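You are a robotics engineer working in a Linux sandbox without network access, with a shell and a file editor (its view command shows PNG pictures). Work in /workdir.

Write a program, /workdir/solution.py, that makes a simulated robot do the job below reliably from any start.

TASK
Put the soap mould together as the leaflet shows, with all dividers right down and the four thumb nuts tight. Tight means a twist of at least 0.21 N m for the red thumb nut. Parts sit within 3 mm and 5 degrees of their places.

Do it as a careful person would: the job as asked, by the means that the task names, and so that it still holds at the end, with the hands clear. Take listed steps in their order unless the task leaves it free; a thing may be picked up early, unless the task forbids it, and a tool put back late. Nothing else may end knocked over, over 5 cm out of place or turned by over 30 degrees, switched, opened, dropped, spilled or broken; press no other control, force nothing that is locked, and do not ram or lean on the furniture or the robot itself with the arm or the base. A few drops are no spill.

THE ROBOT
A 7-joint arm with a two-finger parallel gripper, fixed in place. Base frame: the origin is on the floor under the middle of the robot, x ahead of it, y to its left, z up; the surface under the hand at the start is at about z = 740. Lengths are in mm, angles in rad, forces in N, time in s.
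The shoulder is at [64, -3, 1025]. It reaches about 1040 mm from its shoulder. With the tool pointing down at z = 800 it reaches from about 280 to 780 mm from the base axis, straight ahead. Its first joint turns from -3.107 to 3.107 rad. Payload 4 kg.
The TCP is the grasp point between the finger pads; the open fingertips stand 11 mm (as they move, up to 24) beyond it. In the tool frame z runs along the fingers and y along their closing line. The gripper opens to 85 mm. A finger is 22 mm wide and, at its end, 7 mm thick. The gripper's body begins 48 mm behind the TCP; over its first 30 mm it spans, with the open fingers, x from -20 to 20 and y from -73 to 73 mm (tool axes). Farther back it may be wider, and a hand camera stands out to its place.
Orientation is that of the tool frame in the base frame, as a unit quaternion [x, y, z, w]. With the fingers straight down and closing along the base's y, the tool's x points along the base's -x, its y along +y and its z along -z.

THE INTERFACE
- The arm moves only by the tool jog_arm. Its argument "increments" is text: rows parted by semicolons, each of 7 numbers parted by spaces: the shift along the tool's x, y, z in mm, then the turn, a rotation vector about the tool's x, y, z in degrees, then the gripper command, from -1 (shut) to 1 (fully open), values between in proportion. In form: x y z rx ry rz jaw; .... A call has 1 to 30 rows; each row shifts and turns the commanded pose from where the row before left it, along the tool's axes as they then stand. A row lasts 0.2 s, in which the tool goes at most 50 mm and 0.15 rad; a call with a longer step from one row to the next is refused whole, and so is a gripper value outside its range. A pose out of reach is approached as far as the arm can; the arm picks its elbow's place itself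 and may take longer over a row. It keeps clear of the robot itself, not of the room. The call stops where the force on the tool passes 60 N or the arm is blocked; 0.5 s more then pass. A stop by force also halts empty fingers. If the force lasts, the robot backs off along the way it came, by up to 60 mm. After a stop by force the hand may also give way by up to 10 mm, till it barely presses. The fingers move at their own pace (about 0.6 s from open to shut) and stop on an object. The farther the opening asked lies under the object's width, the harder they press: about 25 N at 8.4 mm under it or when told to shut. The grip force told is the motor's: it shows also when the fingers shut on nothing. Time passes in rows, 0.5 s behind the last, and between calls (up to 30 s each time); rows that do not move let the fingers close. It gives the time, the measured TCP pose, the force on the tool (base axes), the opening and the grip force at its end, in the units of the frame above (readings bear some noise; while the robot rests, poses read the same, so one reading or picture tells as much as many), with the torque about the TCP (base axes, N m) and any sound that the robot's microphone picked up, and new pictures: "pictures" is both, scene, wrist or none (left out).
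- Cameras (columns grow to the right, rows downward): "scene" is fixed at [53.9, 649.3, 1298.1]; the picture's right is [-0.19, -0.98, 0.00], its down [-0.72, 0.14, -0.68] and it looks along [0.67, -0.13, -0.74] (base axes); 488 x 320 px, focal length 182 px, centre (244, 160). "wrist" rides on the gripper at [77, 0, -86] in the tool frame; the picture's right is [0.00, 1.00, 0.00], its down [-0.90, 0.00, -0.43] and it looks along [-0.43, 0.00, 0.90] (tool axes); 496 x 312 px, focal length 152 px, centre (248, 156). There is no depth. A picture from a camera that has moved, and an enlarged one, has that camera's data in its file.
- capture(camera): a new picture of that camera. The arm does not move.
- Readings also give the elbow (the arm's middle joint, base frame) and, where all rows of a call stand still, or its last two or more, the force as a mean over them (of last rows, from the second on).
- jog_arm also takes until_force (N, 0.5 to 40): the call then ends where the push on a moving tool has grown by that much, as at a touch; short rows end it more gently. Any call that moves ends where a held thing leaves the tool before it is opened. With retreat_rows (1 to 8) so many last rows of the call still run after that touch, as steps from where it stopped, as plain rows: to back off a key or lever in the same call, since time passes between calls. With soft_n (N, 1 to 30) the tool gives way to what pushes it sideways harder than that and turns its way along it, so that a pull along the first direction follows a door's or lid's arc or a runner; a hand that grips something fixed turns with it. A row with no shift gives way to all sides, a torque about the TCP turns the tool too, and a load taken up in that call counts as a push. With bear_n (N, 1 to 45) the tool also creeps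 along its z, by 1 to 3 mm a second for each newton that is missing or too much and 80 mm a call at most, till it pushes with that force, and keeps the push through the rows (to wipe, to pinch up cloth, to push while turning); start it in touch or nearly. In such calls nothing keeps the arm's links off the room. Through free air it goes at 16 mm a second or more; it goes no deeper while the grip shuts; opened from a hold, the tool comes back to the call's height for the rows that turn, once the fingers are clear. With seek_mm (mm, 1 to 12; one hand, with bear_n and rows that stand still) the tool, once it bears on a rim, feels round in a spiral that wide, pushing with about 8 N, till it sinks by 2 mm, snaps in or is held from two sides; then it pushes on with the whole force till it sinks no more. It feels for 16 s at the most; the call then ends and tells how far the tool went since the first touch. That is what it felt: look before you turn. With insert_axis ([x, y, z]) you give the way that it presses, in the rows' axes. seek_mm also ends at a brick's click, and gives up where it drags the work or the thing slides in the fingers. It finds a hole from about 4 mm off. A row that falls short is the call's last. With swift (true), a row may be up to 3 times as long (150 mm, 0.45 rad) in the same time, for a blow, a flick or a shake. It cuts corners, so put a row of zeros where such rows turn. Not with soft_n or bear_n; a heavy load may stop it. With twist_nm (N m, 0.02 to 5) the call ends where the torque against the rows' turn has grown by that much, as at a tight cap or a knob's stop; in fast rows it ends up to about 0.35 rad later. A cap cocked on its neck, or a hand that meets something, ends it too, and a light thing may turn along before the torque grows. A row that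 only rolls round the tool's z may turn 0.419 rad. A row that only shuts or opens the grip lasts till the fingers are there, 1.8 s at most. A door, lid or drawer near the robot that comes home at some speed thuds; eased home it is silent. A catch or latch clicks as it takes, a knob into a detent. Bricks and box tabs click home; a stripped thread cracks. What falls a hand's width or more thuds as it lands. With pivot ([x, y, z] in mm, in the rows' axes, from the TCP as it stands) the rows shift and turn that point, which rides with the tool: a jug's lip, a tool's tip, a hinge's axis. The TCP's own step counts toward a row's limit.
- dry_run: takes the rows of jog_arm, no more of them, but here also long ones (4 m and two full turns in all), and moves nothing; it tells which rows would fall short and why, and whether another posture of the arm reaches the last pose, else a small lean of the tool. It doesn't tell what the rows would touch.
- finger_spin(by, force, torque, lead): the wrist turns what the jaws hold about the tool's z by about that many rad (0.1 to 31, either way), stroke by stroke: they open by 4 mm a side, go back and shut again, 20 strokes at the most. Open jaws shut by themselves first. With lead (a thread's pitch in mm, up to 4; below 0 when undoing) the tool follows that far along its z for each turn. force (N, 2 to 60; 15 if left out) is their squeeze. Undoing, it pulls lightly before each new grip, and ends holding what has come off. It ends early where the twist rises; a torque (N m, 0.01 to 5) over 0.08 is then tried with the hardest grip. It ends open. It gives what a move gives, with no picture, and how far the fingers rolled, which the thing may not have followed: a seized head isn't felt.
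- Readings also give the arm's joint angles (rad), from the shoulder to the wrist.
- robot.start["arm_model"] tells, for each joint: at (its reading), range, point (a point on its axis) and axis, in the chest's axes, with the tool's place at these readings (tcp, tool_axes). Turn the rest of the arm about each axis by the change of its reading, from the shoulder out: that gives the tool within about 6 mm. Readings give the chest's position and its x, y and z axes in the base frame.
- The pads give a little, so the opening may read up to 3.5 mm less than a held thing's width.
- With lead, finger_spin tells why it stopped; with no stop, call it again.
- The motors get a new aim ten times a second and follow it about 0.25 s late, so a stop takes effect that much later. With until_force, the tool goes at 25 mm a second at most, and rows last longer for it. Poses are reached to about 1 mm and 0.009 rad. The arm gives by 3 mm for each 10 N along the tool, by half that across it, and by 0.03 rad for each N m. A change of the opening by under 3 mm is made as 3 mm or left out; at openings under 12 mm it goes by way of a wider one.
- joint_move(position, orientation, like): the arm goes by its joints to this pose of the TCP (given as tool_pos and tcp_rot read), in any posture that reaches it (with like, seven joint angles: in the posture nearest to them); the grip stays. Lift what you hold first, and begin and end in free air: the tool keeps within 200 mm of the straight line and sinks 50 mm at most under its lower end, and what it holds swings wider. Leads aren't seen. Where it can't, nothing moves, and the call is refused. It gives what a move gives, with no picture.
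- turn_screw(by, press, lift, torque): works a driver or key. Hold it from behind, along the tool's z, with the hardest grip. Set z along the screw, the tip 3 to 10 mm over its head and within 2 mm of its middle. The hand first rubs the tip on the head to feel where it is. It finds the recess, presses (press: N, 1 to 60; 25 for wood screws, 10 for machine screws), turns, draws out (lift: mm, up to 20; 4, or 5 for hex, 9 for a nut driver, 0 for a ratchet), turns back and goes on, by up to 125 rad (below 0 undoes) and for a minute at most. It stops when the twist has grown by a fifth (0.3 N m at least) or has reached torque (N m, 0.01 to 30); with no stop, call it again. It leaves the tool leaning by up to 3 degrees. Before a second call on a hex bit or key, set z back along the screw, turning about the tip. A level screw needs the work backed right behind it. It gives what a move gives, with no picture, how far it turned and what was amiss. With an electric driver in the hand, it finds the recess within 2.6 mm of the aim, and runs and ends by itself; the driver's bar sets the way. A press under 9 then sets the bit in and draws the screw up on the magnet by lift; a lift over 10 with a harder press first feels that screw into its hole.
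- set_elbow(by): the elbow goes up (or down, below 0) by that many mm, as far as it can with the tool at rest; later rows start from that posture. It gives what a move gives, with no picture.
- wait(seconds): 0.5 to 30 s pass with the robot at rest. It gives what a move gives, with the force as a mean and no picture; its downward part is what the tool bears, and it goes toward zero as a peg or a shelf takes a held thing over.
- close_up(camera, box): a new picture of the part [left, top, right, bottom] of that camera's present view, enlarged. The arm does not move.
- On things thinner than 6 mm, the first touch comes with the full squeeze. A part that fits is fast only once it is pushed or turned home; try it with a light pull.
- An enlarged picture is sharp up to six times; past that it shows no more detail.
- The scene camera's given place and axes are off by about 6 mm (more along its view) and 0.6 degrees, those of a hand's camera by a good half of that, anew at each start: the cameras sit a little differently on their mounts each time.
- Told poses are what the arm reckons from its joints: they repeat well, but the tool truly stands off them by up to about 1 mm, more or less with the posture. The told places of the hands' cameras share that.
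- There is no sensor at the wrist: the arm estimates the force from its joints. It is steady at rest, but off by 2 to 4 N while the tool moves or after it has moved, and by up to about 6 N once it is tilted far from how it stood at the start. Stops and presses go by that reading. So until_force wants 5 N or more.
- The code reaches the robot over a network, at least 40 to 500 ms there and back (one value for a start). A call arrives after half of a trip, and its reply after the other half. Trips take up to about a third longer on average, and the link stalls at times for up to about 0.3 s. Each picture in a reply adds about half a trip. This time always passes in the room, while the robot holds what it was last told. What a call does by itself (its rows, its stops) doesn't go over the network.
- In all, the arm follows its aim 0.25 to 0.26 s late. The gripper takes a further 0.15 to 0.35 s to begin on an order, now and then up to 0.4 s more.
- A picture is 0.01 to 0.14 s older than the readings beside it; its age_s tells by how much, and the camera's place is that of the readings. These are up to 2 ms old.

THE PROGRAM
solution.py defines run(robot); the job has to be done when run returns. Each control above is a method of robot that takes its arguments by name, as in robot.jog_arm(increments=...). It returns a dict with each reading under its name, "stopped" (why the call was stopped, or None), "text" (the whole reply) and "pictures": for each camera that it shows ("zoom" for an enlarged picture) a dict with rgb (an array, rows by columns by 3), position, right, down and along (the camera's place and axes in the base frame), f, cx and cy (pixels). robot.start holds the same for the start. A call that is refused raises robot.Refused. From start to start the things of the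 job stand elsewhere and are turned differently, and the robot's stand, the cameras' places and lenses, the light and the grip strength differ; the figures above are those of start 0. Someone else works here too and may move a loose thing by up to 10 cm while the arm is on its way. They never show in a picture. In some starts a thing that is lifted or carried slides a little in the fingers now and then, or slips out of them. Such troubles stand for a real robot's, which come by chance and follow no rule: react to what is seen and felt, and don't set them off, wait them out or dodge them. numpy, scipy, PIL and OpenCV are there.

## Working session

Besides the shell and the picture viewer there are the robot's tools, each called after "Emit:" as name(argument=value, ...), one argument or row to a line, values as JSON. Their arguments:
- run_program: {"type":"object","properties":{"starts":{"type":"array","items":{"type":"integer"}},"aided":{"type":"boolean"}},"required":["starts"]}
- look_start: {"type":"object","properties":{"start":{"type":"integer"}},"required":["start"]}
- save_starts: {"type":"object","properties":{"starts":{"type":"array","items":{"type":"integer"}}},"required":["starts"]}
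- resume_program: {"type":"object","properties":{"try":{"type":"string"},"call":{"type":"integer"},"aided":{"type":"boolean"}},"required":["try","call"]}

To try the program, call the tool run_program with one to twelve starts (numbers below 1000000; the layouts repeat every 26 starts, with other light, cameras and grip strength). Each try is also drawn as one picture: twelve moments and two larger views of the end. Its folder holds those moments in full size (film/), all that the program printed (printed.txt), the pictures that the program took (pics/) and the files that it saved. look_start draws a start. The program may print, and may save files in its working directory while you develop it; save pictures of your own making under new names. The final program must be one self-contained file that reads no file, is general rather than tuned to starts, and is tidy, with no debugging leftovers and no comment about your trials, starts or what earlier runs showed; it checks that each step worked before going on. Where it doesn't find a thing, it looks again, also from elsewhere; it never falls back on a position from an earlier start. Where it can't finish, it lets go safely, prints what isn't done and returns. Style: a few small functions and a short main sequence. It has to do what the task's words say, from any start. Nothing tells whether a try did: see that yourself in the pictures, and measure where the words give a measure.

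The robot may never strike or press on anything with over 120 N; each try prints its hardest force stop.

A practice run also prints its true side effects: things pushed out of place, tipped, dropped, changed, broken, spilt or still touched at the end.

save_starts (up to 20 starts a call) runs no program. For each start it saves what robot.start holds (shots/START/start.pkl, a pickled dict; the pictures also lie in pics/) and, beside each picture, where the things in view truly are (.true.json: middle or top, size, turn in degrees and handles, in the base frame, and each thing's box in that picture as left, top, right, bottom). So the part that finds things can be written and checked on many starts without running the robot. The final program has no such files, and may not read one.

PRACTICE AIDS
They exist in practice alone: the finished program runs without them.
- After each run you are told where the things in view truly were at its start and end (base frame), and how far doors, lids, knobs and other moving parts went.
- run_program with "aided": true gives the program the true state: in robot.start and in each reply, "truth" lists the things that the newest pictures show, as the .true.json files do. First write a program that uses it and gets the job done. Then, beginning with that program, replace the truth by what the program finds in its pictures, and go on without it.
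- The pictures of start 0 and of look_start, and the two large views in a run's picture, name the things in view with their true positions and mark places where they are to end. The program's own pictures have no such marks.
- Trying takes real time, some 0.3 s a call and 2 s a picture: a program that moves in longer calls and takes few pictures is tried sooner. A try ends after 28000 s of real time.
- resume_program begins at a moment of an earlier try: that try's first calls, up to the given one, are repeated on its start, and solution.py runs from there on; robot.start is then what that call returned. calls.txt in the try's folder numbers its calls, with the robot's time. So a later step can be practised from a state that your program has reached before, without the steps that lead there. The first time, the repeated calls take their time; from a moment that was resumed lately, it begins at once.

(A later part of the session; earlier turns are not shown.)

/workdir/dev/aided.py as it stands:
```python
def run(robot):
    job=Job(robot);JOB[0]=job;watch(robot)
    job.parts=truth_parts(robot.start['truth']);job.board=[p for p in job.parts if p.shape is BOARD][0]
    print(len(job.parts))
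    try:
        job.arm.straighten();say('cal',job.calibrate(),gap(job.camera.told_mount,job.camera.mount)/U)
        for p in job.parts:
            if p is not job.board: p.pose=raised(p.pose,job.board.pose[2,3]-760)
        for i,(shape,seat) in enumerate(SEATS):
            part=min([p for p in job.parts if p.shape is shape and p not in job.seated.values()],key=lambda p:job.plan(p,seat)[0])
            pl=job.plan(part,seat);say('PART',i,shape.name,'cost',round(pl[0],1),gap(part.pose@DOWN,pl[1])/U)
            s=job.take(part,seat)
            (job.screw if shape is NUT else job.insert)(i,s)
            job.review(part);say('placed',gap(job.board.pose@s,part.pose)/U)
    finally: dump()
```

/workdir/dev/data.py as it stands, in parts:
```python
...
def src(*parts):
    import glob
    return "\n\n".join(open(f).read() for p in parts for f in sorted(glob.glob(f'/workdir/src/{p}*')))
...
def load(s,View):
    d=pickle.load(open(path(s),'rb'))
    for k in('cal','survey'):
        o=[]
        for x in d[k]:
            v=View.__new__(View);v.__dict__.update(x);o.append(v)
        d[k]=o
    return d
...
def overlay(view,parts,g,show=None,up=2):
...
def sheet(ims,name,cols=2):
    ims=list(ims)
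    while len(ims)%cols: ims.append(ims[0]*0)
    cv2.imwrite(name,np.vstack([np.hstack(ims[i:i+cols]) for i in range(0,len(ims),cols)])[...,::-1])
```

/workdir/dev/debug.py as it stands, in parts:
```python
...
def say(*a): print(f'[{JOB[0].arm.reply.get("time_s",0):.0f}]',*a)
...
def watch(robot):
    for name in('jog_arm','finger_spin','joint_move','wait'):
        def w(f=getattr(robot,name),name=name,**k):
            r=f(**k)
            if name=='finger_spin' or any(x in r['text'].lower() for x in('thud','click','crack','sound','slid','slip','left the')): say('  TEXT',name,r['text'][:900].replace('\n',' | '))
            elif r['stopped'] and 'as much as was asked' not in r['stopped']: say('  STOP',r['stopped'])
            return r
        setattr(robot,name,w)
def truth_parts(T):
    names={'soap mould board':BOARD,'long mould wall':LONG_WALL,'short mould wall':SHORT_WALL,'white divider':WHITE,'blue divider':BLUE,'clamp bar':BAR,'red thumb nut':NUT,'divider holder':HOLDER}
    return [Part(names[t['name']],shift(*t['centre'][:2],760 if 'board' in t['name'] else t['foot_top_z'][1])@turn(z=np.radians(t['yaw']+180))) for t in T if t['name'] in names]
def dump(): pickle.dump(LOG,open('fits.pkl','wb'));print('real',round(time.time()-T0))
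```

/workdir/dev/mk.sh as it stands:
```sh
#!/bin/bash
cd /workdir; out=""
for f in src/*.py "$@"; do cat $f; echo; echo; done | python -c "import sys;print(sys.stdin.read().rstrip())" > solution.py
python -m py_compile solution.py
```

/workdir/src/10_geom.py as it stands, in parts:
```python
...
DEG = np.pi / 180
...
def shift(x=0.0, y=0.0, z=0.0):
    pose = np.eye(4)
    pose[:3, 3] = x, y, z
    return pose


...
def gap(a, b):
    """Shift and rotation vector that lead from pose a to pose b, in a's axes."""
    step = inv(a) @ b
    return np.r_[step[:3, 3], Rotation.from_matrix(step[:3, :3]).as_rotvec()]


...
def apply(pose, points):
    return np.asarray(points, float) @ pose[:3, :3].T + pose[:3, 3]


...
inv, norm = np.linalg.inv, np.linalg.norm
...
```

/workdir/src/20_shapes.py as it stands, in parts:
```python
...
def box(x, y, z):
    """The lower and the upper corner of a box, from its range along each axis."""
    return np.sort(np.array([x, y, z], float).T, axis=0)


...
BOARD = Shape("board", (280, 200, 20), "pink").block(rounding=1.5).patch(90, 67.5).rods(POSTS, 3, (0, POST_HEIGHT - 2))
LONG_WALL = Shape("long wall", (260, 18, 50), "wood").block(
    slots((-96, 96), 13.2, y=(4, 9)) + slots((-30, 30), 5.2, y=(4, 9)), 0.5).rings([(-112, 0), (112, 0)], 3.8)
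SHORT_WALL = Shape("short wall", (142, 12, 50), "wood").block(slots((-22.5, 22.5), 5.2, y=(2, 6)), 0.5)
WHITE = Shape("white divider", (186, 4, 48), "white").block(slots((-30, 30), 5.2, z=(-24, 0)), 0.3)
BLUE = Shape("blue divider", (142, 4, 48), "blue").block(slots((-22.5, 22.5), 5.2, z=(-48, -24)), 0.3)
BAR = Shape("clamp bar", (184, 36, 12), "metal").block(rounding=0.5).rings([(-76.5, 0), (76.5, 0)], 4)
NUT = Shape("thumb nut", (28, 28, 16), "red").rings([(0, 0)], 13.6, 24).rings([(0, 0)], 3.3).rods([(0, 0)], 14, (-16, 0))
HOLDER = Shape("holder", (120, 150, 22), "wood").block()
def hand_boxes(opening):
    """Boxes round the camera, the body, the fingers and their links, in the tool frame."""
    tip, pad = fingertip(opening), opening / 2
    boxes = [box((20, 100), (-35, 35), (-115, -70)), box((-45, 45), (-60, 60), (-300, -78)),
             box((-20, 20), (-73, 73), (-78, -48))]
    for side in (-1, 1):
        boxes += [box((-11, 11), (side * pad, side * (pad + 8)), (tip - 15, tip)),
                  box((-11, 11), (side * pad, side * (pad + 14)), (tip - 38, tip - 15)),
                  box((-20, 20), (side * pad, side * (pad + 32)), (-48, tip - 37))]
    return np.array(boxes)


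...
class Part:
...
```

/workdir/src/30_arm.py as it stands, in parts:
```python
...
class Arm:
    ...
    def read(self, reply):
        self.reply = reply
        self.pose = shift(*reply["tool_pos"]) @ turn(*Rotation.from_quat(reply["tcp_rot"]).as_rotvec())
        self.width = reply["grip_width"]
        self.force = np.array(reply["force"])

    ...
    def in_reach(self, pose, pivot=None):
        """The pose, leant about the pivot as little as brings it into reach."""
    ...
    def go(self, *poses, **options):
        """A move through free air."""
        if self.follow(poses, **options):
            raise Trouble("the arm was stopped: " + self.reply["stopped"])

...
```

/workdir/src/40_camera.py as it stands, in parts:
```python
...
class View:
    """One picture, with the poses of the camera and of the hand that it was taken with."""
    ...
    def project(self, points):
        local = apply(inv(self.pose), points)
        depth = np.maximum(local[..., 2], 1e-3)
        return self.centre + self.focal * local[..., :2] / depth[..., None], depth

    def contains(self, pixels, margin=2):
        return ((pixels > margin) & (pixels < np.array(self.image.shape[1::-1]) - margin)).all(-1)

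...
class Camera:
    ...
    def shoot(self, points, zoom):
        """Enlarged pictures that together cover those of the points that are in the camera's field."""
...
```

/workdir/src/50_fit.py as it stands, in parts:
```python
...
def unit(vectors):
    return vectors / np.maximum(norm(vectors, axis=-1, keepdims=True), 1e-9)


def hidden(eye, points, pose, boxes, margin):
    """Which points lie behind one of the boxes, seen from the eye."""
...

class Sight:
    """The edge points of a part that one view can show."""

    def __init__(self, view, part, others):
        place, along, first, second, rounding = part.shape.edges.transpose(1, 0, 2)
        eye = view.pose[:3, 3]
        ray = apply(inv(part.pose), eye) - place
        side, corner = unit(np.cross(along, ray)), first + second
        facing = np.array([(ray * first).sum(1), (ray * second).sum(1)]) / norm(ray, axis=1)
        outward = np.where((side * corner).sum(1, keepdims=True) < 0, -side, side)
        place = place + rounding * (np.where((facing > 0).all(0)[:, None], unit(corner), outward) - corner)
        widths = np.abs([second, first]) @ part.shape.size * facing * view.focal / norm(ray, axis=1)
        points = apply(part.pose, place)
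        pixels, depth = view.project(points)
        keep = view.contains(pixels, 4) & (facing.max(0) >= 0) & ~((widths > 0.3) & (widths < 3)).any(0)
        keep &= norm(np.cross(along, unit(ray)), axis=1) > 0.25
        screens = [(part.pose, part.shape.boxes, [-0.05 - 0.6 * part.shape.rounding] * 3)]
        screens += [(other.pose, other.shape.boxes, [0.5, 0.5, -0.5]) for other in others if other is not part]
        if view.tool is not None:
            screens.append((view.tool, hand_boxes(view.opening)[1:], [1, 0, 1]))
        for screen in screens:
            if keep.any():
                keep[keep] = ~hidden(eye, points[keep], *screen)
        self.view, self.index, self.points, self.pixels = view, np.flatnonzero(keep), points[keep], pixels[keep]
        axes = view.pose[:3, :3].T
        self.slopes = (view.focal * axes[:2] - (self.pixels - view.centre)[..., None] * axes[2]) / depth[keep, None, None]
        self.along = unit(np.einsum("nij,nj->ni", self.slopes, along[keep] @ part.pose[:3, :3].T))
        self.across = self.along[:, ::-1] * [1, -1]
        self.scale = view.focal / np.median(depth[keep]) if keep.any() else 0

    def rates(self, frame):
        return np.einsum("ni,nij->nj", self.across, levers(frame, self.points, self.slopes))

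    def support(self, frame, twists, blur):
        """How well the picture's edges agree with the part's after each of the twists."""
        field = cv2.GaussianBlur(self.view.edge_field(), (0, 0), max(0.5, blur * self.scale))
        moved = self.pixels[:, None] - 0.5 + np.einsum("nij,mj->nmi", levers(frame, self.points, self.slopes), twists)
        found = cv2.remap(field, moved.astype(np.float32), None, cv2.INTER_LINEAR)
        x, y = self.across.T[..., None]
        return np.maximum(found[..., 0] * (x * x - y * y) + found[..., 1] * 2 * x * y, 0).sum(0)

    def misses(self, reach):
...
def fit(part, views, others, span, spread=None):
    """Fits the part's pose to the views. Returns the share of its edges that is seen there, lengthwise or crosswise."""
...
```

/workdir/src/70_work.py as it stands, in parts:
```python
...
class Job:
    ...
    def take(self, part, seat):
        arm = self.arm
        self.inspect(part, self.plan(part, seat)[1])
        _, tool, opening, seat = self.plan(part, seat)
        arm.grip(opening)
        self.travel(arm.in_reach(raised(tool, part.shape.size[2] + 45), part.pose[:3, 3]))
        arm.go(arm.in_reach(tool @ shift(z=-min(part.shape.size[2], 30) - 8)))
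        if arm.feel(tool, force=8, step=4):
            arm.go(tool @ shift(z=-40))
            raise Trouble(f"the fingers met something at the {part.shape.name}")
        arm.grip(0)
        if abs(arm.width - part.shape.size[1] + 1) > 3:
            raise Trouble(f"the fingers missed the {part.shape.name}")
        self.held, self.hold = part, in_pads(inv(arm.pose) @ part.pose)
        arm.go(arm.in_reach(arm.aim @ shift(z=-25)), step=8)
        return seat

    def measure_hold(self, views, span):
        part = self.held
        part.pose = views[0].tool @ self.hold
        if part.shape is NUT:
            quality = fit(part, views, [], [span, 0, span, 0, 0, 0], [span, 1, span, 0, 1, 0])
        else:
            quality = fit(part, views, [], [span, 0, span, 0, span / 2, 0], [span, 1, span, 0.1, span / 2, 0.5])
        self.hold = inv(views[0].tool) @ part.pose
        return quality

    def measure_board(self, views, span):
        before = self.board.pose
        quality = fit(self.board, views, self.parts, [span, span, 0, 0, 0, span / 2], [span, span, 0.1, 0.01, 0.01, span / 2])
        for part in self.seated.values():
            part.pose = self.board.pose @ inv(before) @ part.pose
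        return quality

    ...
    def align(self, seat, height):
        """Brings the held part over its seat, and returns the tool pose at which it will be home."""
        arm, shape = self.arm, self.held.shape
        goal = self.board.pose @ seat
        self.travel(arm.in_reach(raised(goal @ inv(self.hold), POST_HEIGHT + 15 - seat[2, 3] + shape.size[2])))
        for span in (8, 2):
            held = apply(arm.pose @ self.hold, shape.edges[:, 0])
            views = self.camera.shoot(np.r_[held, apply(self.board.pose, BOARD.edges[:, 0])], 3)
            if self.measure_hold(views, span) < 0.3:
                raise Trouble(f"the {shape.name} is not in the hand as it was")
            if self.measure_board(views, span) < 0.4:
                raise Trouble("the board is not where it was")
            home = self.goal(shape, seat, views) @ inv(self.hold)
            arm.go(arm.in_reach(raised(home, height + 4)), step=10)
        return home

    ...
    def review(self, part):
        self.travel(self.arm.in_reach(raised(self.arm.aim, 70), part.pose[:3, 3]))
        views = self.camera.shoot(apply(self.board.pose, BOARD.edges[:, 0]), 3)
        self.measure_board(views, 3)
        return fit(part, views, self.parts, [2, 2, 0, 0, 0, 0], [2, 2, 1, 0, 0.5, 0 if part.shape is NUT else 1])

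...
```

```bash
cd /workdir && cut -c1-170 runs/014_start3/printed.txt | head -120
```

```text
16
[31] cal 0.9140518417462483 [ 4.38 -1.31  0.93 -0.24  0.31  0.11]
[31] PART 0 long wall cost 0.0 [   0.      0.      5.59    0.      0.   -180.  ]
[43]   fit 0 long wall q0.92 [-0.24 -0.44  0.01  0.    0.   -0.41] n 2
[46]   grip 28.0 28.1 0.1 F [ 1.4  1.4 -1.4]
[52]   feel {'force': 8, 'step': 4} False left [0.17 0.18 0.34] F [ 1.2  2.6 -0.2] T [-0.39, 0.15, -0.08] w 28.1
[54]   grip 0 17.9 32.1 F [ 1.1  2.7 -0.1]
[61]   fit 1 long wall q0.66 [-0.01  0.3   0.29  0.   -0.67  0.02] n 6
[61]   fit 2 board q0.91 [ 0.05 -0.15 -0.04 -0.   -0.    0.07] n 6
[65]   fit 3 long wall q0.63 [0.05 0.07 0.02 0.01 0.04 0.07] n 6
[65]   fit 4 board q0.87 [-0.2   0.02 -0.05 -0.   -0.    0.02] n 6
[74]   feel {'force': 6, 'step': 1} False left [-0.24  0.18  0.18] F [-0.2  1.  -0.6] T [-0.17, 0.01, 0.05] w 17.9
[78]   feel {'force': 12, 'step': 4} False left [ 0.56 -0.32 -0.22] F [-0.1  0.1 -0.7] T [-0.02, -0.07, -0.04] w 17.9
[81]   feel {'force': 10, 'step': 1} False left [ 0.26 -0.22 -4.32] F [-1.3 -1.   4. ] T [-0.01, 0.25, 0.1] w 17.9
[82]   grip 28.0 28.5 0.0 F [ 0.2  0.4 -1. ]
[86]   fit 5 board q0.92 [ 0.14  0.01  0.01 -0.   -0.   -0.  ] n 4
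[86]   fit 6 long wall q0.90 [-0.14 -0.41 -0.25  0.    0.09 -0.06] n 4
[86] placed [ 0.18 -0.4   0.07 -0.04 -0.17 -0.01]
[86] PART 1 long wall cost 1.6 [ 0.    0.    5.59  3.86 -1.04 -0.  ]
[94]   fit 7 long wall q0.73 [-0.    0.84  0.    0.    0.   -0.2 ] n 2
[97]   grip 30.5 31.2 0.1 F [1.6 0.4 0.4]
[103]   feel {'force': 8, 'step': 4} False left [0.28 0.19 0.93] F [ 0.4  2.5 -1.4] T [-0.31, 0.04, 0.02] w 31.2
[104]   grip 0 17.9 32.2 F [0.1 3.  1.5]
[112]   fit 8 long wall q0.64 [ 0.11 -0.24  0.78 -0.02  0.27 -0.12] n 6
[112]   fit 9 board q0.86 [-0.04  0.29  0.01 -0.   -0.   -0.09] n 6
[116]   fit 10 long wall q0.61 [-0.06  0.12 -0.91 -0.02  0.09  0.05] n 6
[116]   fit 11 board q0.79 [-0.14 -0.22  0.02 -0.    0.   -0.05] n 6
[125]   feel {'force': 6, 'step': 1} False left [ 0.78 -0.08  0.59] F [ 1.3  2.3 -1. ] T [-0.34, 0.21, 0.02] w 17.9
[129]   feel {'force': 12, 'step': 4} False left [ 0.88  0.12 -0.31] F [ 3.8 -0.7 -2.3] T [-0.2, 0.27, 0.0] w 17.9
[132]   feel {'force': 10, 'step': 1} False left [ 0.58 -0.38 -3.41] F [1.8 0.7 2.3] T [-0.51, 0.03, 0.05] w 17.9
[134]   grip 28.0 28.5 0.0 F [ 0.2  2.2 -1. ]
[138]   fit 12 board q0.94 [ 0.05  0.25 -0.   -0.   -0.    0.04] n 6
[138]   fit 13 long wall q0.67 [0.16 0.46 0.24 0.   0.19 0.06] n 6
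[138] placed [-0.52  0.35 -0.36  0.19  0.22 -0.16]
[138] PART 2 short wall cost 0.0 [  -0.     0.     5.5    0.     0.  -180. ]
[144]   fit 14 short wall q0.87 [ 0.33 -0.45  0.01  0.    0.    0.06] n 2
[146]   grip 22.0 22.2 0.0 F [ 1.  -0.2 -1.1]
[153]   feel {'force': 8, 'step': 4} False left [ 0.2   0.95 -0.17] F [ 0.6  1.3 -0.9] T [-0.25, 0.05, 0.01] w 22.2
[154]   grip 0 12.1 31.9 F [ 0.4  1.4 -0.4]
[162]   fit 15 short wall q0.62 [ 0.37  0.25 -0.69 -0.   -2.24  0.02] n 5
[162]   fit 16 board q0.71 [ 0.4  -0.09 -0.04 -0.   -0.   -0.05] n 5
[162]   fit 17 long wall q0.68 [-0.15  0.08  0.    0.    0.    0.01] n 5
[162]   fit 18 long wall q0.92 [ 0.41 -0.31 -0.    0.   -0.   -0.07] n 5
[166]   fit 19 short wall q0.59 [-0.11  0.13  0.65  0.    1.37 -0.  ] n 6
[166]   fit 20 board q0.72 [-0.03  0.03 -0.06 -0.   -0.    0.04] n 6
[166]   fit 21 long wall q0.50 [-0.11 -0.09  0.   -0.    0.   -0.02] n 6
[166]   fit 22 long wall q0.92 [ 0.18 -0.14  0.    0.   -0.   -0.05] n 6
[174]   feel {'force': 6, 'step': 1} False left [0.43 0.05 0.29] F [ 1.2  1.3 -1.9] T [-0.28, 0.1, 0.1] w 12.1
[177]   feel {'force': 12, 'step': 4} False left [ 0.73  0.35 -0.21] F [ 0.6  1.9 -1.7] T [-0.27, 0.18, 0.09] w 12.1
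[180]   feel {'force': 10, 'step': 1} True left [ 0.23  0.05 -4.31] F [-0.2  2.3  0.7] T [-0.37, -0.03, 0.04] w 12.1
[181]   grip 22.0 21.8 0.1 F [-1.1  2.9 -1.3]
[185]   fit 23 board q0.76 [-0.12 -0.12 -0.03 -0.   -0.   -0.05] n 4
[185]   fit 24 short wall q0.88 [-0.55 -0.37  0.17  0.    0.23  0.1 ] n 4
[185] placed [-0.79 -0.43  0.48  0.03 -0.08 -0.03]
[185] PART 3 short wall cost 0.0 [-0.   0.   5.5  0.  -0.  -0. ]
[193]   fit 25 short wall q0.78 [-0.11 -0.46  0.02  0.    0.   -0.41] n 2
[195]   grip 22.0 21.8 0.0 F [-0.9  1.2 -2. ]
[202]   feel {'force': 8, 'step': 4} False left [-0.03 -0.2   0.33] F [-1.4  1.7 -1. ] T [-0.2, -0.07, 0.05] w 21.8
[203]   grip 0 12.1 31.7 F [-1.5  1.8 -0.9]
[210]   fit 26 short wall q0.52 [-0.92 -0.16 -0.22 -0.    1.95 -0.02] n 5
[210]   fit 27 board q0.76 [-0.23 -0.32  0.04 -0.   -0.    0.08] n 5
[210]   fit 28 long wall q0.83 [ 0.47 -0.02 -0.    0.   -0.    0.02] n 5
[210]   fit 29 long wall q0.68 [-0.55  0.06  0.    0.   -0.    0.01] n 5
[215]   fit 30 short wall q0.61 [ 0.11 -0.06 -0.   -0.   -0.67 -0.03] n 6
[215]   fit 31 board q0.80 [ 0.02  0.19  0.08 -0.   -0.    0.02] n 6
[215]   fit 32 long wall q0.55 [-0.05  0.04  0.    0.    0.    0.01] n 6
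[215]   fit 33 long wall q0.76 [-0.14 -0.09  0.    0.    0.   -0.01] n 6
[222]   feel {'force': 6, 'step': 1} False left [-0.23  0.17  0.25] F [ 0.6  0.6 -0.9] T [0.03, 0.1, 0.07] w 12.1
[226]   feel {'force': 12, 'step': 4} False left [-0.33 -0.13  0.45] F [ 0.7  2.5 -1.4] T [-0.41, 0.22, 0.14] w 12.1
[229]   feel {'force': 10, 'step': 1} False left [-0.73 -0.43 -3.45] F [0.4 1.2 5.5] T [-0.24, 0.25, 0.07] w 12.1
[231]   grip 22.0 21.8 0.1 F [ 0.  -0.1 -0.2]
[235]   fit 34 board q0.82 [-0.16 -0.16  0.04 -0.   -0.    0.01] n 4
[235]   fit 35 short wall q0.73 [0.33 0.57 0.22 0.   0.12 0.01] n 4
[235] placed [ 1.04  0.78 -0.32 -0.07  0.32  0.01]
[235] PART 4 white divider cost 0.0 [   0.      0.      5.66   -0.      0.   -180.  ]
[246]   fit 36 white divider q0.92 [ 0.   -0.43  0.01  0.    0.   -0.13] n 2
[248]   grip 14.0 14.0 0.0 F [-0.1  1.4 -1.6]
[255]   feel {'force': 8, 'step': 4} False left [0.3  0.16 0.76] F [-0.3  1.3  0.5] T [-0.3, -0.06, 0.03] w 14.0
[256]   grip 0 3.9 27.9 F [-0.3  1.5  0.5]
[263]   fit 37 white divider q0.42 [ 3.43 -0.2  -4.07 -0.01 -3.07  0.11] n 6
[263]   fit 38 board q0.84 [ 0.25  0.21 -0.    0.    0.   -0.08] n 6
[263]   fit 39 short wall q0.00 [-0.  0.  0.  0. -0. -0.] n 6
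[263]   fit 40 short wall q0.66 [ 0.17  0.05  0.    0.    0.   -0.09] n 6
[267]   fit 41 white divider q0.57 [ 0.51  0.13 -0.95 -0.01 -0.89  0.16] n 6
[267]   fit 42 board q0.77 [-0.05  0.21 -0.01 -0.   -0.    0.01] n 6
[267]   fit 43 short wall q0.00 [0. 0. 0. 0. 0. 0.] n 6
[267]   fit 44 short wall q0.56 [ 0.2  -0.01  0.    0.    0.    0.  ] n 6
[275]   feel {'force': 6, 'step': 1} False left [ 0.1  -0.89  0.11] F [ 1.   1.2 -1.3] T [-0.18, 0.13, 0.11] w 3.9
[278]   feel {'force': 12, 'step': 4} True left [ -0.8   -0.59 -14.69] F [ 2.6  0.4 -1.1] T [-0.37, 0.32, 0.04] w 3.9
[280]   feel {'force': 10, 'step': 1} True left [ -0.4   -0.09 -22.69] F [ 1.7 -0.6 -0.3] T [-0.3, 0.05, 0.12] w 3.9
[282]   grip 14.0 14.0 0.1 F [ 1.8  1.3 -1.7]
[286]   fit 45 board q0.73 [ 0.11 -0.43 -0.01  0.    0.    0.07] n 2
[286]   fit 46 white divider q0.44 [-1.8  -0.1  -0.35 -0.    0.31  0.12] n 2
[286] placed [-1.39 -1.55 18.33 -0.07  0.72  0.32]
[286] PART 5 white divider cost 0.0 [   0.      0.      5.66   -0.      0.   -180.  ]
[291]   fit 47 white divider q0.92 [-0.   -0.68  0.01  0.    0.   -0.13] n 2
[293]   grip 14.0 14.0 0.1 F [ 0.2  1.  -0.9]
[299]   feel {'force': 8, 'step': 4} False left [ 1.03  0.25 -0.14] F [1.2 0.  0.7] T [-0.01, 0.09, 0.02] w 14.0
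[301]   grip 0 3.9 28.2 F [1.4 0.  0.7]
[308]   fit 48 white divider q0.42 [ 3.53 -0.17 -4.05 -0.01 -3.13  0.12] n 6
[308]   fit 49 board q0.88 [ 0.02  0.47 -0.01 -0.   -0.   -0.05] n 6
[308]   fit 50 short wall q0.00 [-0. -0. -0.  0. -0.  0.] n 6
[308]   fit 51 short wall q0.82 [ 0.06 -0.22  0.    0.    0.    0.03] n 6
[313]   fit 52 white divider q0.41 [ 0.98 -0.07 -0.98 -0.01 -0.2  -0.05] n 6
[313]   fit 53 board q0.67 [-0.17 -0.39  0.01  0.    0.   -0.04] n 6
[313]   fit 54 short wall q0.00 [-0.  0.  0. -0. -0. -0.] n 6
[313]   fit 55 short wall q0.80 [ 0.   -0.09  0.    0.   -0.    0.03] n 6
[320]   feel {'force': 6, 'step': 1} False left [ 0.05 -0.56  0.37] F [ 0.9  1.5 -0.7] T [-0.2, 0.08, 0.04] w 3.9
[323]   feel {'force': 12, 'step': 4} True left [ -0.85  -0.46 -14.23] F [ 1.1  0.1 -0.1] T [-0.01, 0.19, -0.07] w 3.9
[326]   feel {'force': 10, 'step': 1} True left [ -0.35  -0.36 -22.23] F [0.8 0.  1.2] T [-0.08, 0.28, -0.01] w 3.9
[327]   grip 14.0 14.0 0.0 F [0.6 0.1 0.9]
[331]   fit 56 board q0.81 [ 0.28  0.49 -0.01 -0.   -0.    0.08] n 2
[331]   fit 57 white divider q0.43 [-0.67 -0.85  0.17  0.   -0.07  0.23] n 2
[331] placed [-0.23 -2.5  18.38 -0.03  0.24  0.25]
[331] PART 6 blue divider cost 3.0 [  45.      0.      5.66   -0.      0.   -180.  ]
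[336]   fit 58 blue divider q0.75 [ 0.08  0.69  0.01  0.    0.   -0.39] n 2
[338]   grip 14.0 14.0 0.1 F [ 0.1  0.9 -0.1]
[344]   feel {'force': 8, 'step': 4} False left [-0.54 -0.24  0.56] F [-1.6 -1.  -1.3] T [0.22, -0.14, 0.1] w 14.0
[345]   grip 0 3.9 27.9 F [-1.6 -1.1 -1.1]
[356]   fit 59 blue divider q0.19 [ 8.3   0.18 -2.14  0.01 -1.91  0.1 ] n 5
```

View /workdir/runs/014_start3/film.png

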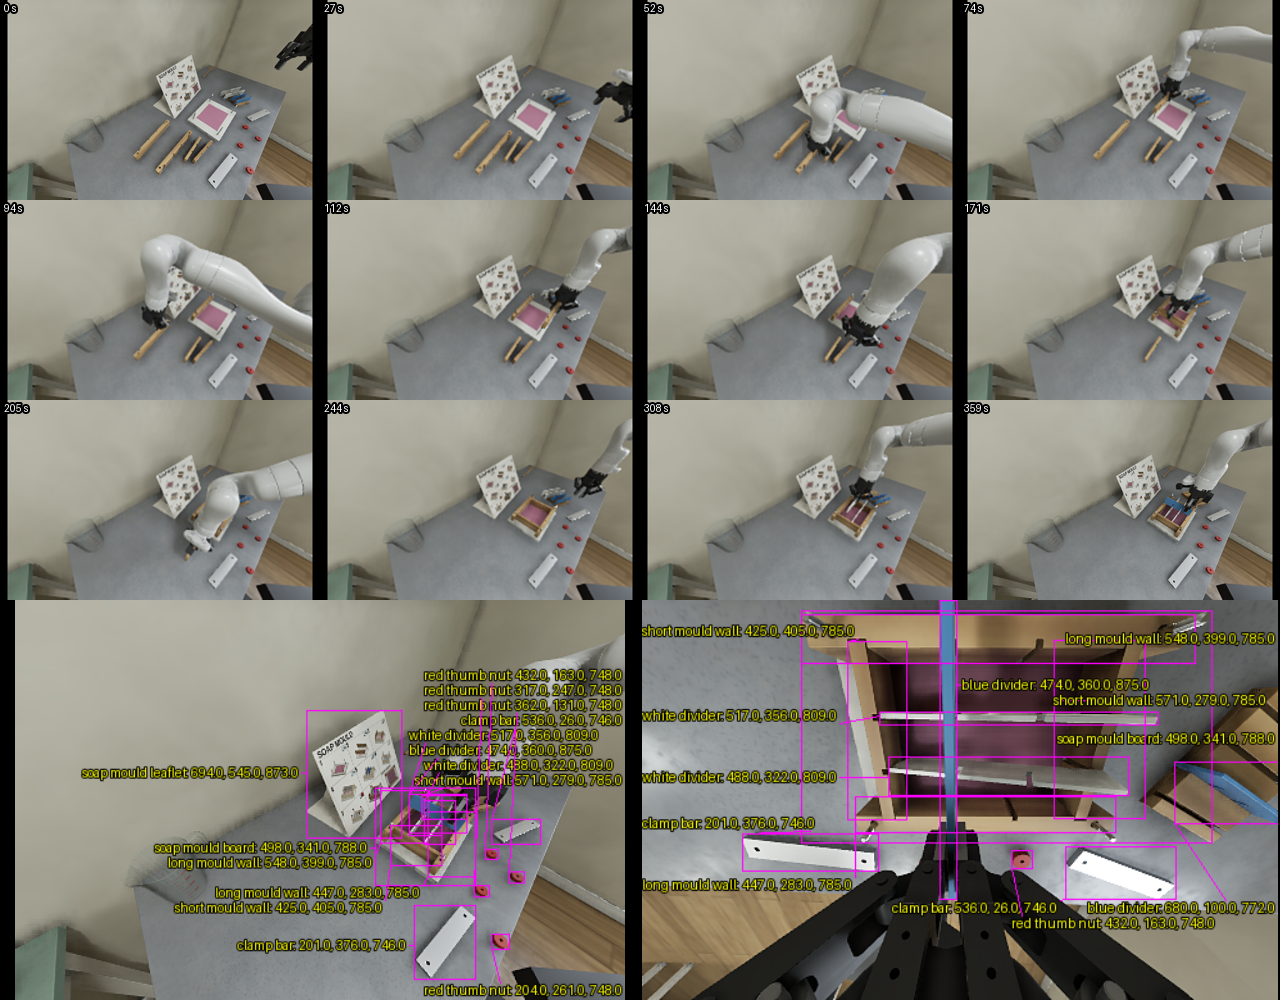

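```bash
cd /workdir && cat > dev/showfit.py <<'E'
from data import *
exec(src('10','20','30','40','50'))
SH={s.name:s for s in(BOARD,LONG_WALL,SHORT_WALL,WHITE,BLUE,BAR,NUT,HOLDER)}
def get(run):
    L=pickle.load(open(glob.glob(f'/workdir/runs/{run}/fits.pkl')[0],'rb'))
    for f in L:
        V=[]
        for x in f['views']:
            v=View.__new__(View);v.__dict__.update(x);V.append(v)
        f['views']=V;f['others']=[Part(SH[n],p) for n,p in f['others']]
    return L
if __name__=='__main__':
    L=get(sys.argv[1]);ims=[];up=int(sys.argv[2])
    for a in sys.argv[3:]:
        f=L[int(a.rstrip('b'))];p=Part(SH[f['shape']],f['p0' if 'b' in a else 'p1'])
        ims+=[overlay(v,f['others']+[p],globals(),[p],up) for v in f['views'] if len(Sight(v,p,f['others']).index)>2]
    sheet(ims,'/workdir/v1.png',min(len(ims),4//up if up>1 else 3))
E
cd dev && python showfit.py 014_start3 2 37b 15b 1b
```

```text
(no output)
```

View /workdir/v1.png

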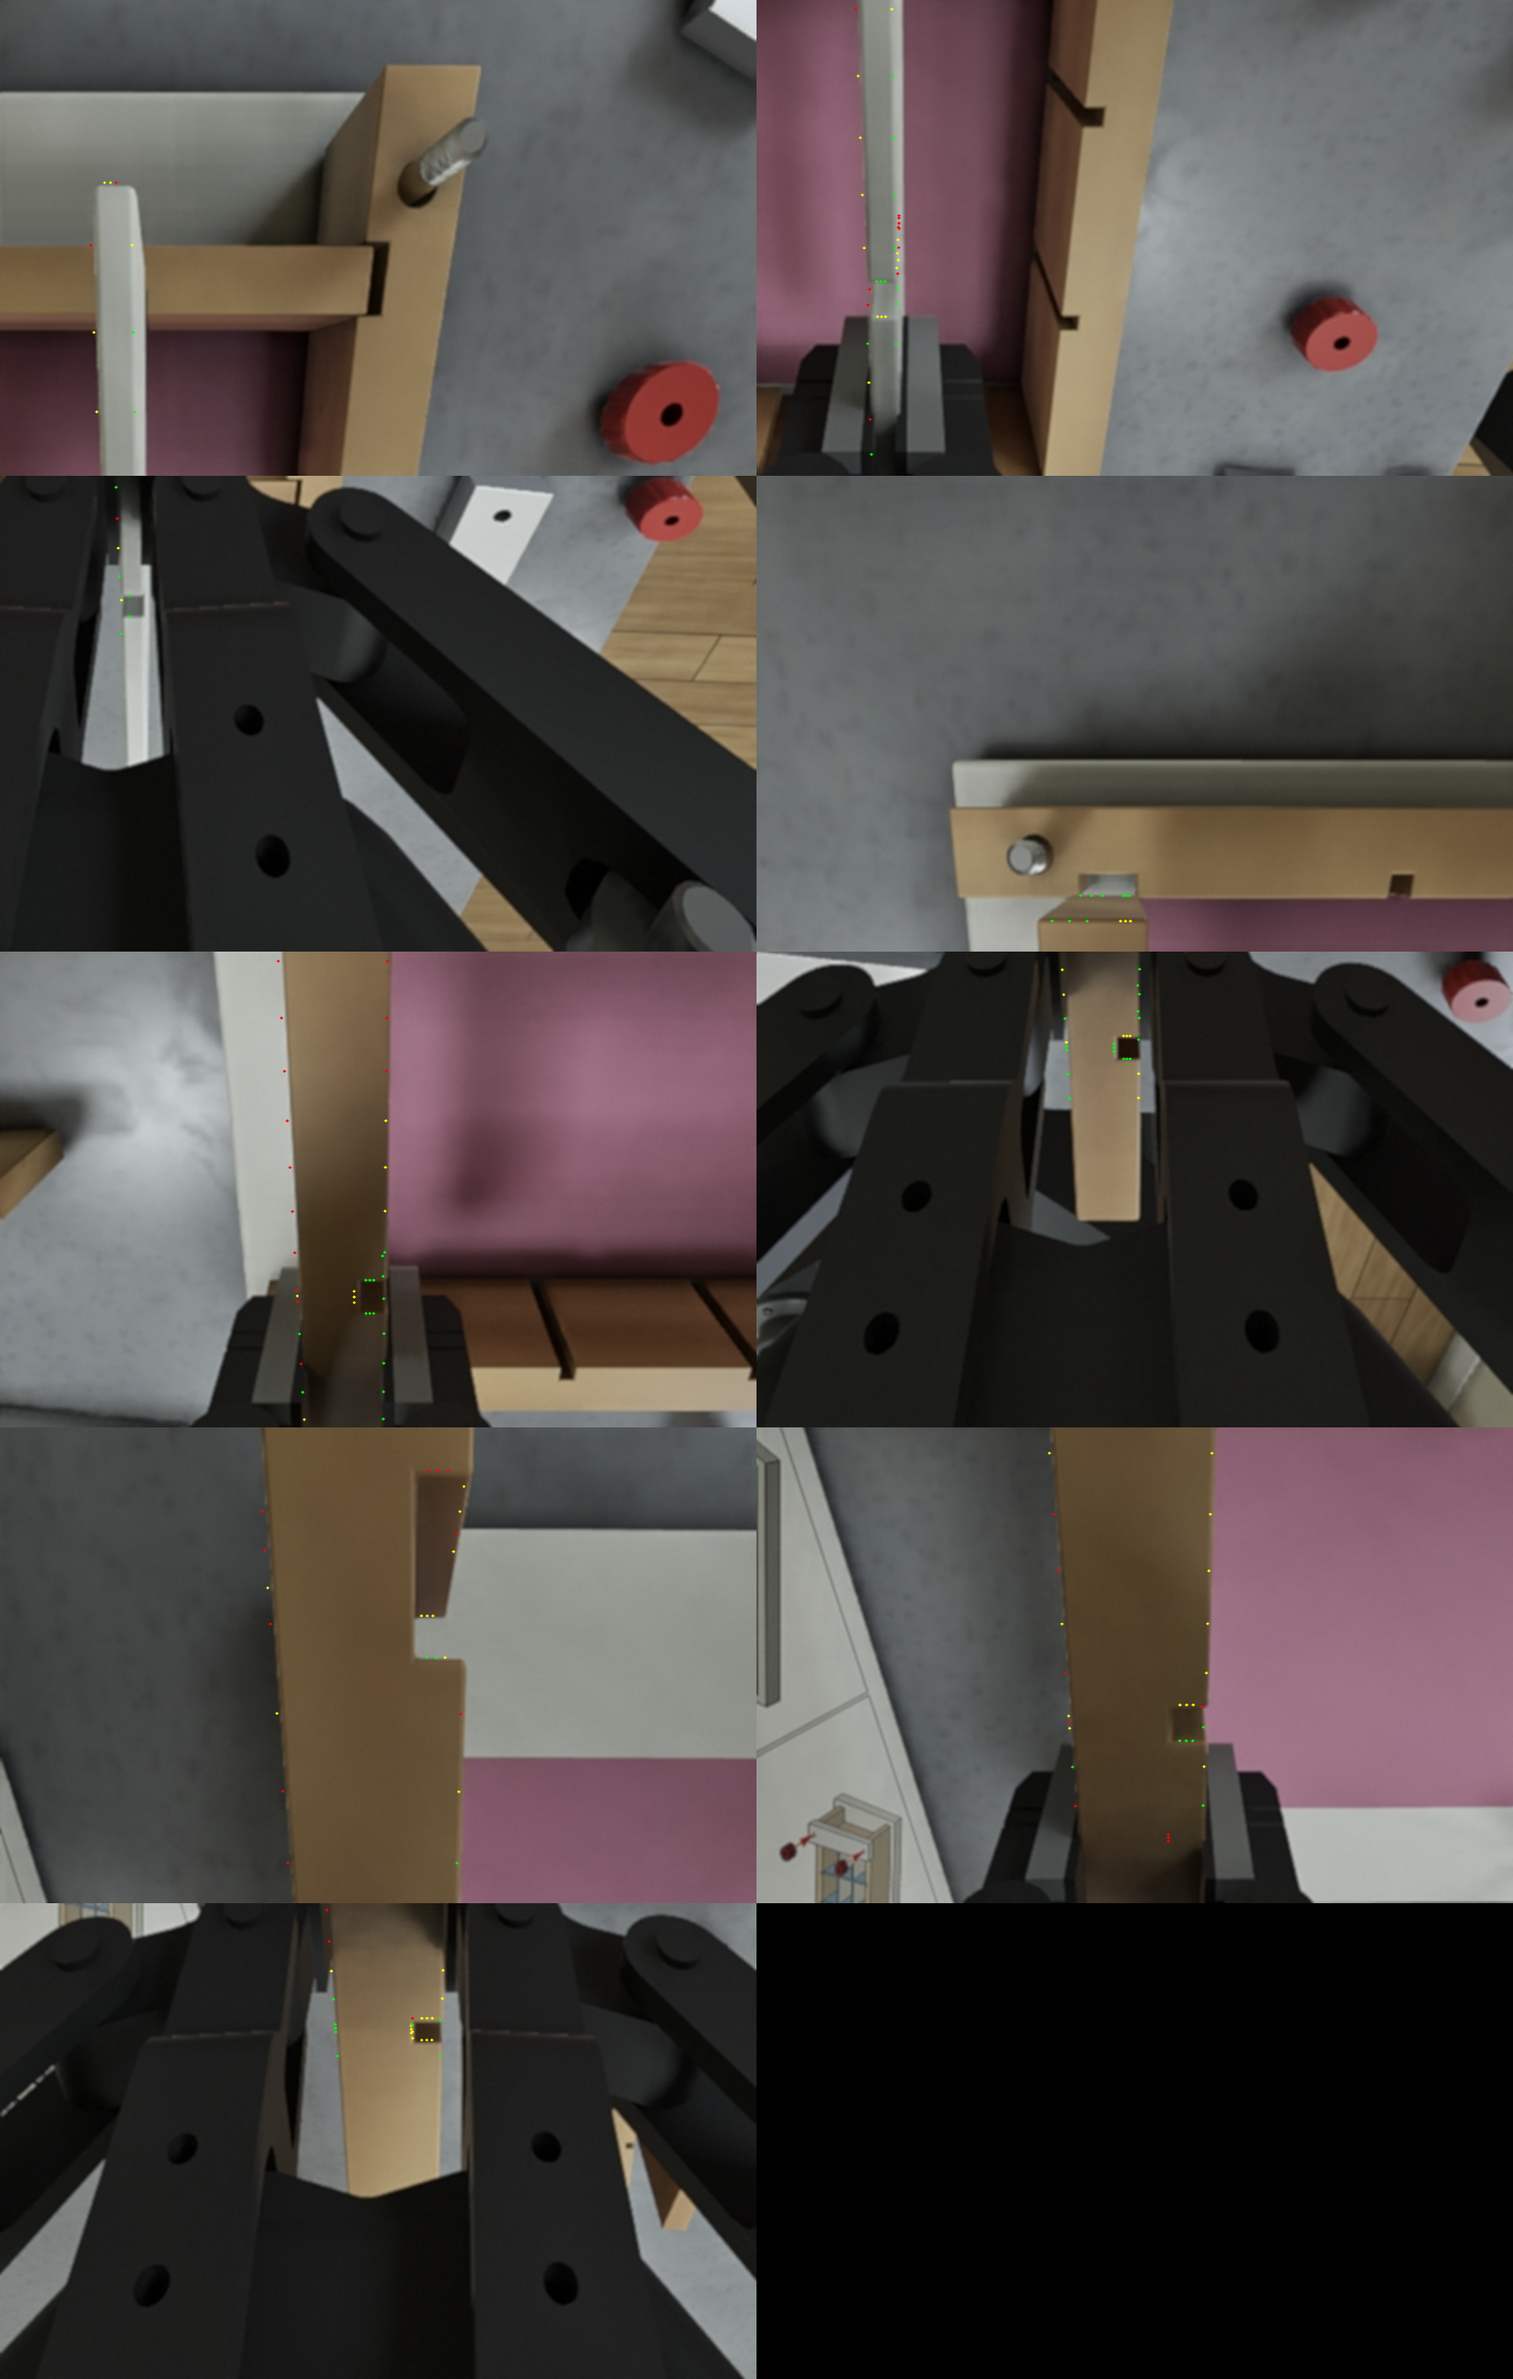

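```bash
cd /workdir && python - <<'E'
p='/workdir/src/20_shapes.py';s=open(p).read()
s=s.replace("box((-20, 20), (-73, 73), (-78, -48))]","box((-20, 20), (-73, 73), (-78, -56))]")
s=s.replace("box((-20, 20), (side * pad, side * (pad + 32)), (-48, tip - 37))]","box((-20, 20), (side * (pad + 1.5), side * (pad + 32)), (-56, tip - 37))]")
open(p,'w').write(s)
p='/workdir/src/50_fit.py';s=open(p).read()
old=s[s.index("class Sight:"):s.index("    def rates(self, frame):")]
new='''class Sight:
    """The edge points of a part that one view can show."""

    def __init__(self, view, part, others):
        shape, eye = part.shape, view.pose[:3, 3]
        place, along, first, second, rounding = shape.edges.transpose(1, 0, 2)
        ray = unit(apply(inv(part.pose), eye) - place)
        side, corner = unit(np.cross(along, ray)), first + second
        facing = np.array([(ray * first).sum(1), (ray * second).sum(1)])
        outward = np.where((side * corner).sum(1, keepdims=True) < 0, -side, side)
        seen = place + rounding * (np.where((facing > 0).all(0)[:, None], unit(corner), outward) - corner)
        points = apply(part.pose, seen)
        pixels, depth = view.project(points)
        axes = view.pose[:3, :3].T
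        slopes = (view.focal * axes[:2] - (pixels - view.centre)[..., None] * axes[2]) / depth[:, None, None]
        forward = unit(np.einsum("nij,nj->ni", slopes, along @ part.pose[:3, :3].T))
        across = forward[:, ::-1] * [1, -1]
        beyond = view.project(apply(part.pose, seen - np.array([second, first]) * shape.size))[0]
        widths = abs(((beyond - pixels) * across).sum(2)) * (facing > 0) * (first != second).any(1)
        keep = view.contains(pixels, 4) & (facing.max(0) >= 0) & ~((widths > 0.3) & (widths < 3.5)).any(0)
        keep &= (norm(np.cross(along, ray), axis=1) > 0.25) & (depth > 30)
        screens = [(part.pose, shape.boxes, [-0.05 - 0.6 * shape.rounding] * 3)]
        screens += [(other.pose, other.shape.boxes, [0.5, 0.5, -0.5]) for other in others
                    if other is not part and norm(other.pose[:3, 3] - part.pose[:3, 3]) < 260]
        if view.tool is not None:
            screens.append((view.tool, hand_boxes(view.opening)[2:], [1, -0.5, 1]))
        for screen in screens:
            if keep.any():
                keep[keep] = ~hidden(eye, points[keep], *screen)
        self.view, self.index, self.points, self.pixels = view, np.flatnonzero(keep), points[keep], pixels[keep]
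        self.slopes, self.along, self.across = slopes[keep], forward[keep], across[keep]
        self.scale = view.focal / np.median(depth[keep]) if keep.any() else 0

'''
s=s.replace(old,new)
open(p,'w').write(s)
E
cat > dev/t5.py <<'E'
from showfit import *
L=get(sys.argv[1]);ims=[]
def down(v,k):
    w=View.__new__(View);w.__dict__.update(v.__dict__)
    w.image=cv2.resize(v.image,None,fx=k,fy=k,interpolation=cv2.INTER_AREA);w.focal=v.focal*k;w.centre=v.centre*k;return w
for i,f in enumerate(L):
    if not f['others'] and f['span'][0]==8:
        for k in (1,.625):
          V=[down(v,k) for v in f['views']]
          for span,spread in (([0,.8,0,0,0,0],[.5,.5,.3,.1,.1,.3]),([0,.8,0,0,0,0],[8,.5,8,.1,4,.3]),([8,0,8,0,4,0],[8,.5,8,.1,4,.3])):
            p=Part(SH[f['shape']],f['p0']);q=fit(p,V,[],span,spread)
            print(i,k,f['shape'],'%.2f'%q,gap(f['p0'],p.pose)/[1,1,1,DEG,DEG,DEG])
E
cd dev && python t5.py 014_start3
```

```text
1 1 long wall 0.57 [ 0.19  0.24  0.27 -0.01 -0.05 -0.06]
1 1 long wall 0.70 [-0.03  0.24  0.35 -0.   -0.73 -0.03]
1 1 long wall 0.67 [-0.03  0.24  0.35 -0.   -0.74 -0.02]
1 0.625 long wall 0.83 [ 0.24  0.26  0.16 -0.   -0.03 -0.1 ]
1 0.625 long wall 0.83 [ 0.11  0.26  0.27 -0.   -0.3  -0.08]
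1 0.625 long wall 0.86 [ 0.1   0.26  0.27 -0.   -0.32 -0.08]
8 1 long wall 0.54 [ 0.08 -0.28  0.15 -0.01 -0.05 -0.08]
8 1 long wall 0.57 [ 0.   -0.28  0.15 -0.01 -0.34 -0.09]
8 1 long wall 0.64 [ 0.1  -0.27  0.77 -0.02  0.23 -0.1 ]
8 0.625 long wall 0.54 [ 0.11 -0.27  0.11 -0.01 -0.03 -0.08]
8 0.625 long wall 0.75 [ 0.08 -0.28  0.75 -0.01  0.25 -0.08]
8 0.625 long wall 0.75 [ 0.09 -0.28  0.75 -0.01  0.26 -0.08]
15 1 short wall 0.64 [ 0.09  0.3   0.17 -0.   -0.02 -0.15]
15 1 short wall 0.64 [ 0.09  0.3   0.21 -0.   -0.07 -0.14]
15 1 short wall 0.64 [ 0.09  0.3   0.21 -0.   -0.08 -0.14]
15 0.625 short wall 0.83 [ 0.12  0.32  0.12 -0.   -0.02 -0.12]
15 0.625 short wall 0.83 [ 0.11  0.33  0.15 -0.   -0.07 -0.11]
15 0.625 short wall 0.83 [ 0.11  0.33  0.16 -0.   -0.06 -0.11]
26 1 short wall 0.35 [-0.25 -0.31 -0.03  0.    0.01 -0.07]
26 1 short wall 0.56 [-0.27 -0.29  0.13 -0.    0.44 -0.07]
26 1 short wall 0.56 [-2.98 -0.08 -2.    0.    1.9   0.17]
26 0.625 short wall 0.65 [-0.49 -0.25  0.45  0.    0.05 -0.14]
26 0.625 short wall 0.71 [-0.16 -0.33  0.87  0.    0.51 -0.03]
26 0.625 short wall 0.67 [-3.06 -0.   -2.1   0.    1.64  0.09]
37 1 white divider 0.49 [ 0.22  0.19 -0.04  0.08  0.01 -0.06]
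37 1 white divider 0.47 [ 0.29  0.21 -0.02  0.08  0.19 -0.06]
37 1 white divider 0.41 [ 3.   -0.16 -3.5   0.04 -2.68  0.12]
37 0.625 white divider 0.61 [ 0.25  0.33 -0.01  0.    0.02 -0.01]
37 0.625 white divider 0.61 [ 0.37  0.36  0.01  0.    0.38 -0.03]
37 0.625 white divider 0.55 [ 3.25 -0.03 -3.44 -0.01 -2.15  0.13]
48 1 white divider 0.41 [0.14 0.09 0.1  0.07 0.02 0.11]
48 1 white divider 0.42 [-0.1   0.13 -0.04  0.09 -0.56  0.07]
48 1 white divider 0.50 [ 3.3  -0.13 -3.66  0.05 -2.74  0.12]
48 0.625 white divider 0.59 [0.17 0.48 0.1  0.   0.02 0.01]
48 0.625 white divider 0.67 [ 0.34  0.48  0.2   0.    0.54 -0.  ]
48 0.625 white divider 0.59 [ 4.61 -0.01 -4.85 -0.01 -3.1   0.16]
59 1 blue divider 0.58 [ 0.24  0.38  0.14  0.03 -0.01 -0.1 ]
59 1 blue divider 0.52 [-0.76  0.28 -0.27  0.1  -0.98 -0.02]
59 1 blue divider 0.66 [-1.78  0.36  0.31  0.1  -1.18  0.01]
59 0.625 blue divider 0.82 [ 0.2   0.47  0.11  0.03 -0.01  0.05]
59 0.625 blue divider 0.84 [-0.06  0.49  0.56  0.02  0.11  0.05]
59 0.625 blue divider 0.89 [-1.04  0.5   0.63  0.02 -0.44  0.1 ]
```

```bash
cd /workdir && python - <<'E'
p='/workdir/src/70_work.py';s=open(p).read()
old=s[s.index("    def measure_hold"):s.index("    def measure_board")]
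new='''    def measure_hold(self, views):
        part, spin = self.held, 0 if self.held.shape is NUT else 0.3
        part.pose = views[0].tool @ self.hold
        quality = fit(part, views, [], [1.1, 1.1, 0, 0, 0, 0], [0.5, 0.5, 0.2, 0.05, 0.1, spin])
        self.hold = inv(views[0].tool) @ part.pose
        return quality

'''
s=s.replace(old,new)
s=s.replace("self.measure_hold(views, span) < 0.3","self.measure_hold(views) < 0.2").replace("BOARD.edges[:, 0])], 3)","BOARD.edges[:, 0])], 2)").replace("BOARD.edges[:, 0]), 3)","BOARD.edges[:, 0]), 2)")
s=s.replace("        arm.go(arm.in_reach(arm.aim @ shift(z=-25)), step=8)\n","        self.measure_hold(self.camera.shoot(apply(arm.pose @ self.hold, part.shape.edges[:, 0]), 2))\n        arm.go(arm.in_reach(arm.aim @ shift(z=-25)), step=8)\n")
open(p,'w').write(s)
p='/workdir/dev/debug.py';s=open(p).read()
s=s.replace('''        setattr(robot,name,w)
''','''        setattr(robot,name,w)
    oc=robot.close_up
    def cu(**k):
        r=oc(**k);j=JOB[0]
        if j.held and 'truth' in r and j.arm.reply is not LAST[0]:
            c=apply(j.arm.pose@j.hold,[0,0,-j.held.shape.size[2]/2])
            T=[t for t in r['truth'] if t['name'].split()[-1]==j.held.shape.name.split()[-1] and norm(c-t['centre'])<25]
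            if T:
                LAST[0]=j.arm.reply;t=min(T,key=lambda t:norm(c-t['centre']));d=(np.array(t['centre'])-c)@j.arm.pose[:3,:3]
                say('  TRUEHOLD' if norm(d)<2.2 else '  SLIP?',d,t['size'],t['foot_top_z'])
        return r
    robot.close_up=cu
LAST=[None]
''')
open(p,'w').write(s)
E
dev/mk.sh dev/debug.py dev/aided.py
```

```text
(no output)
```

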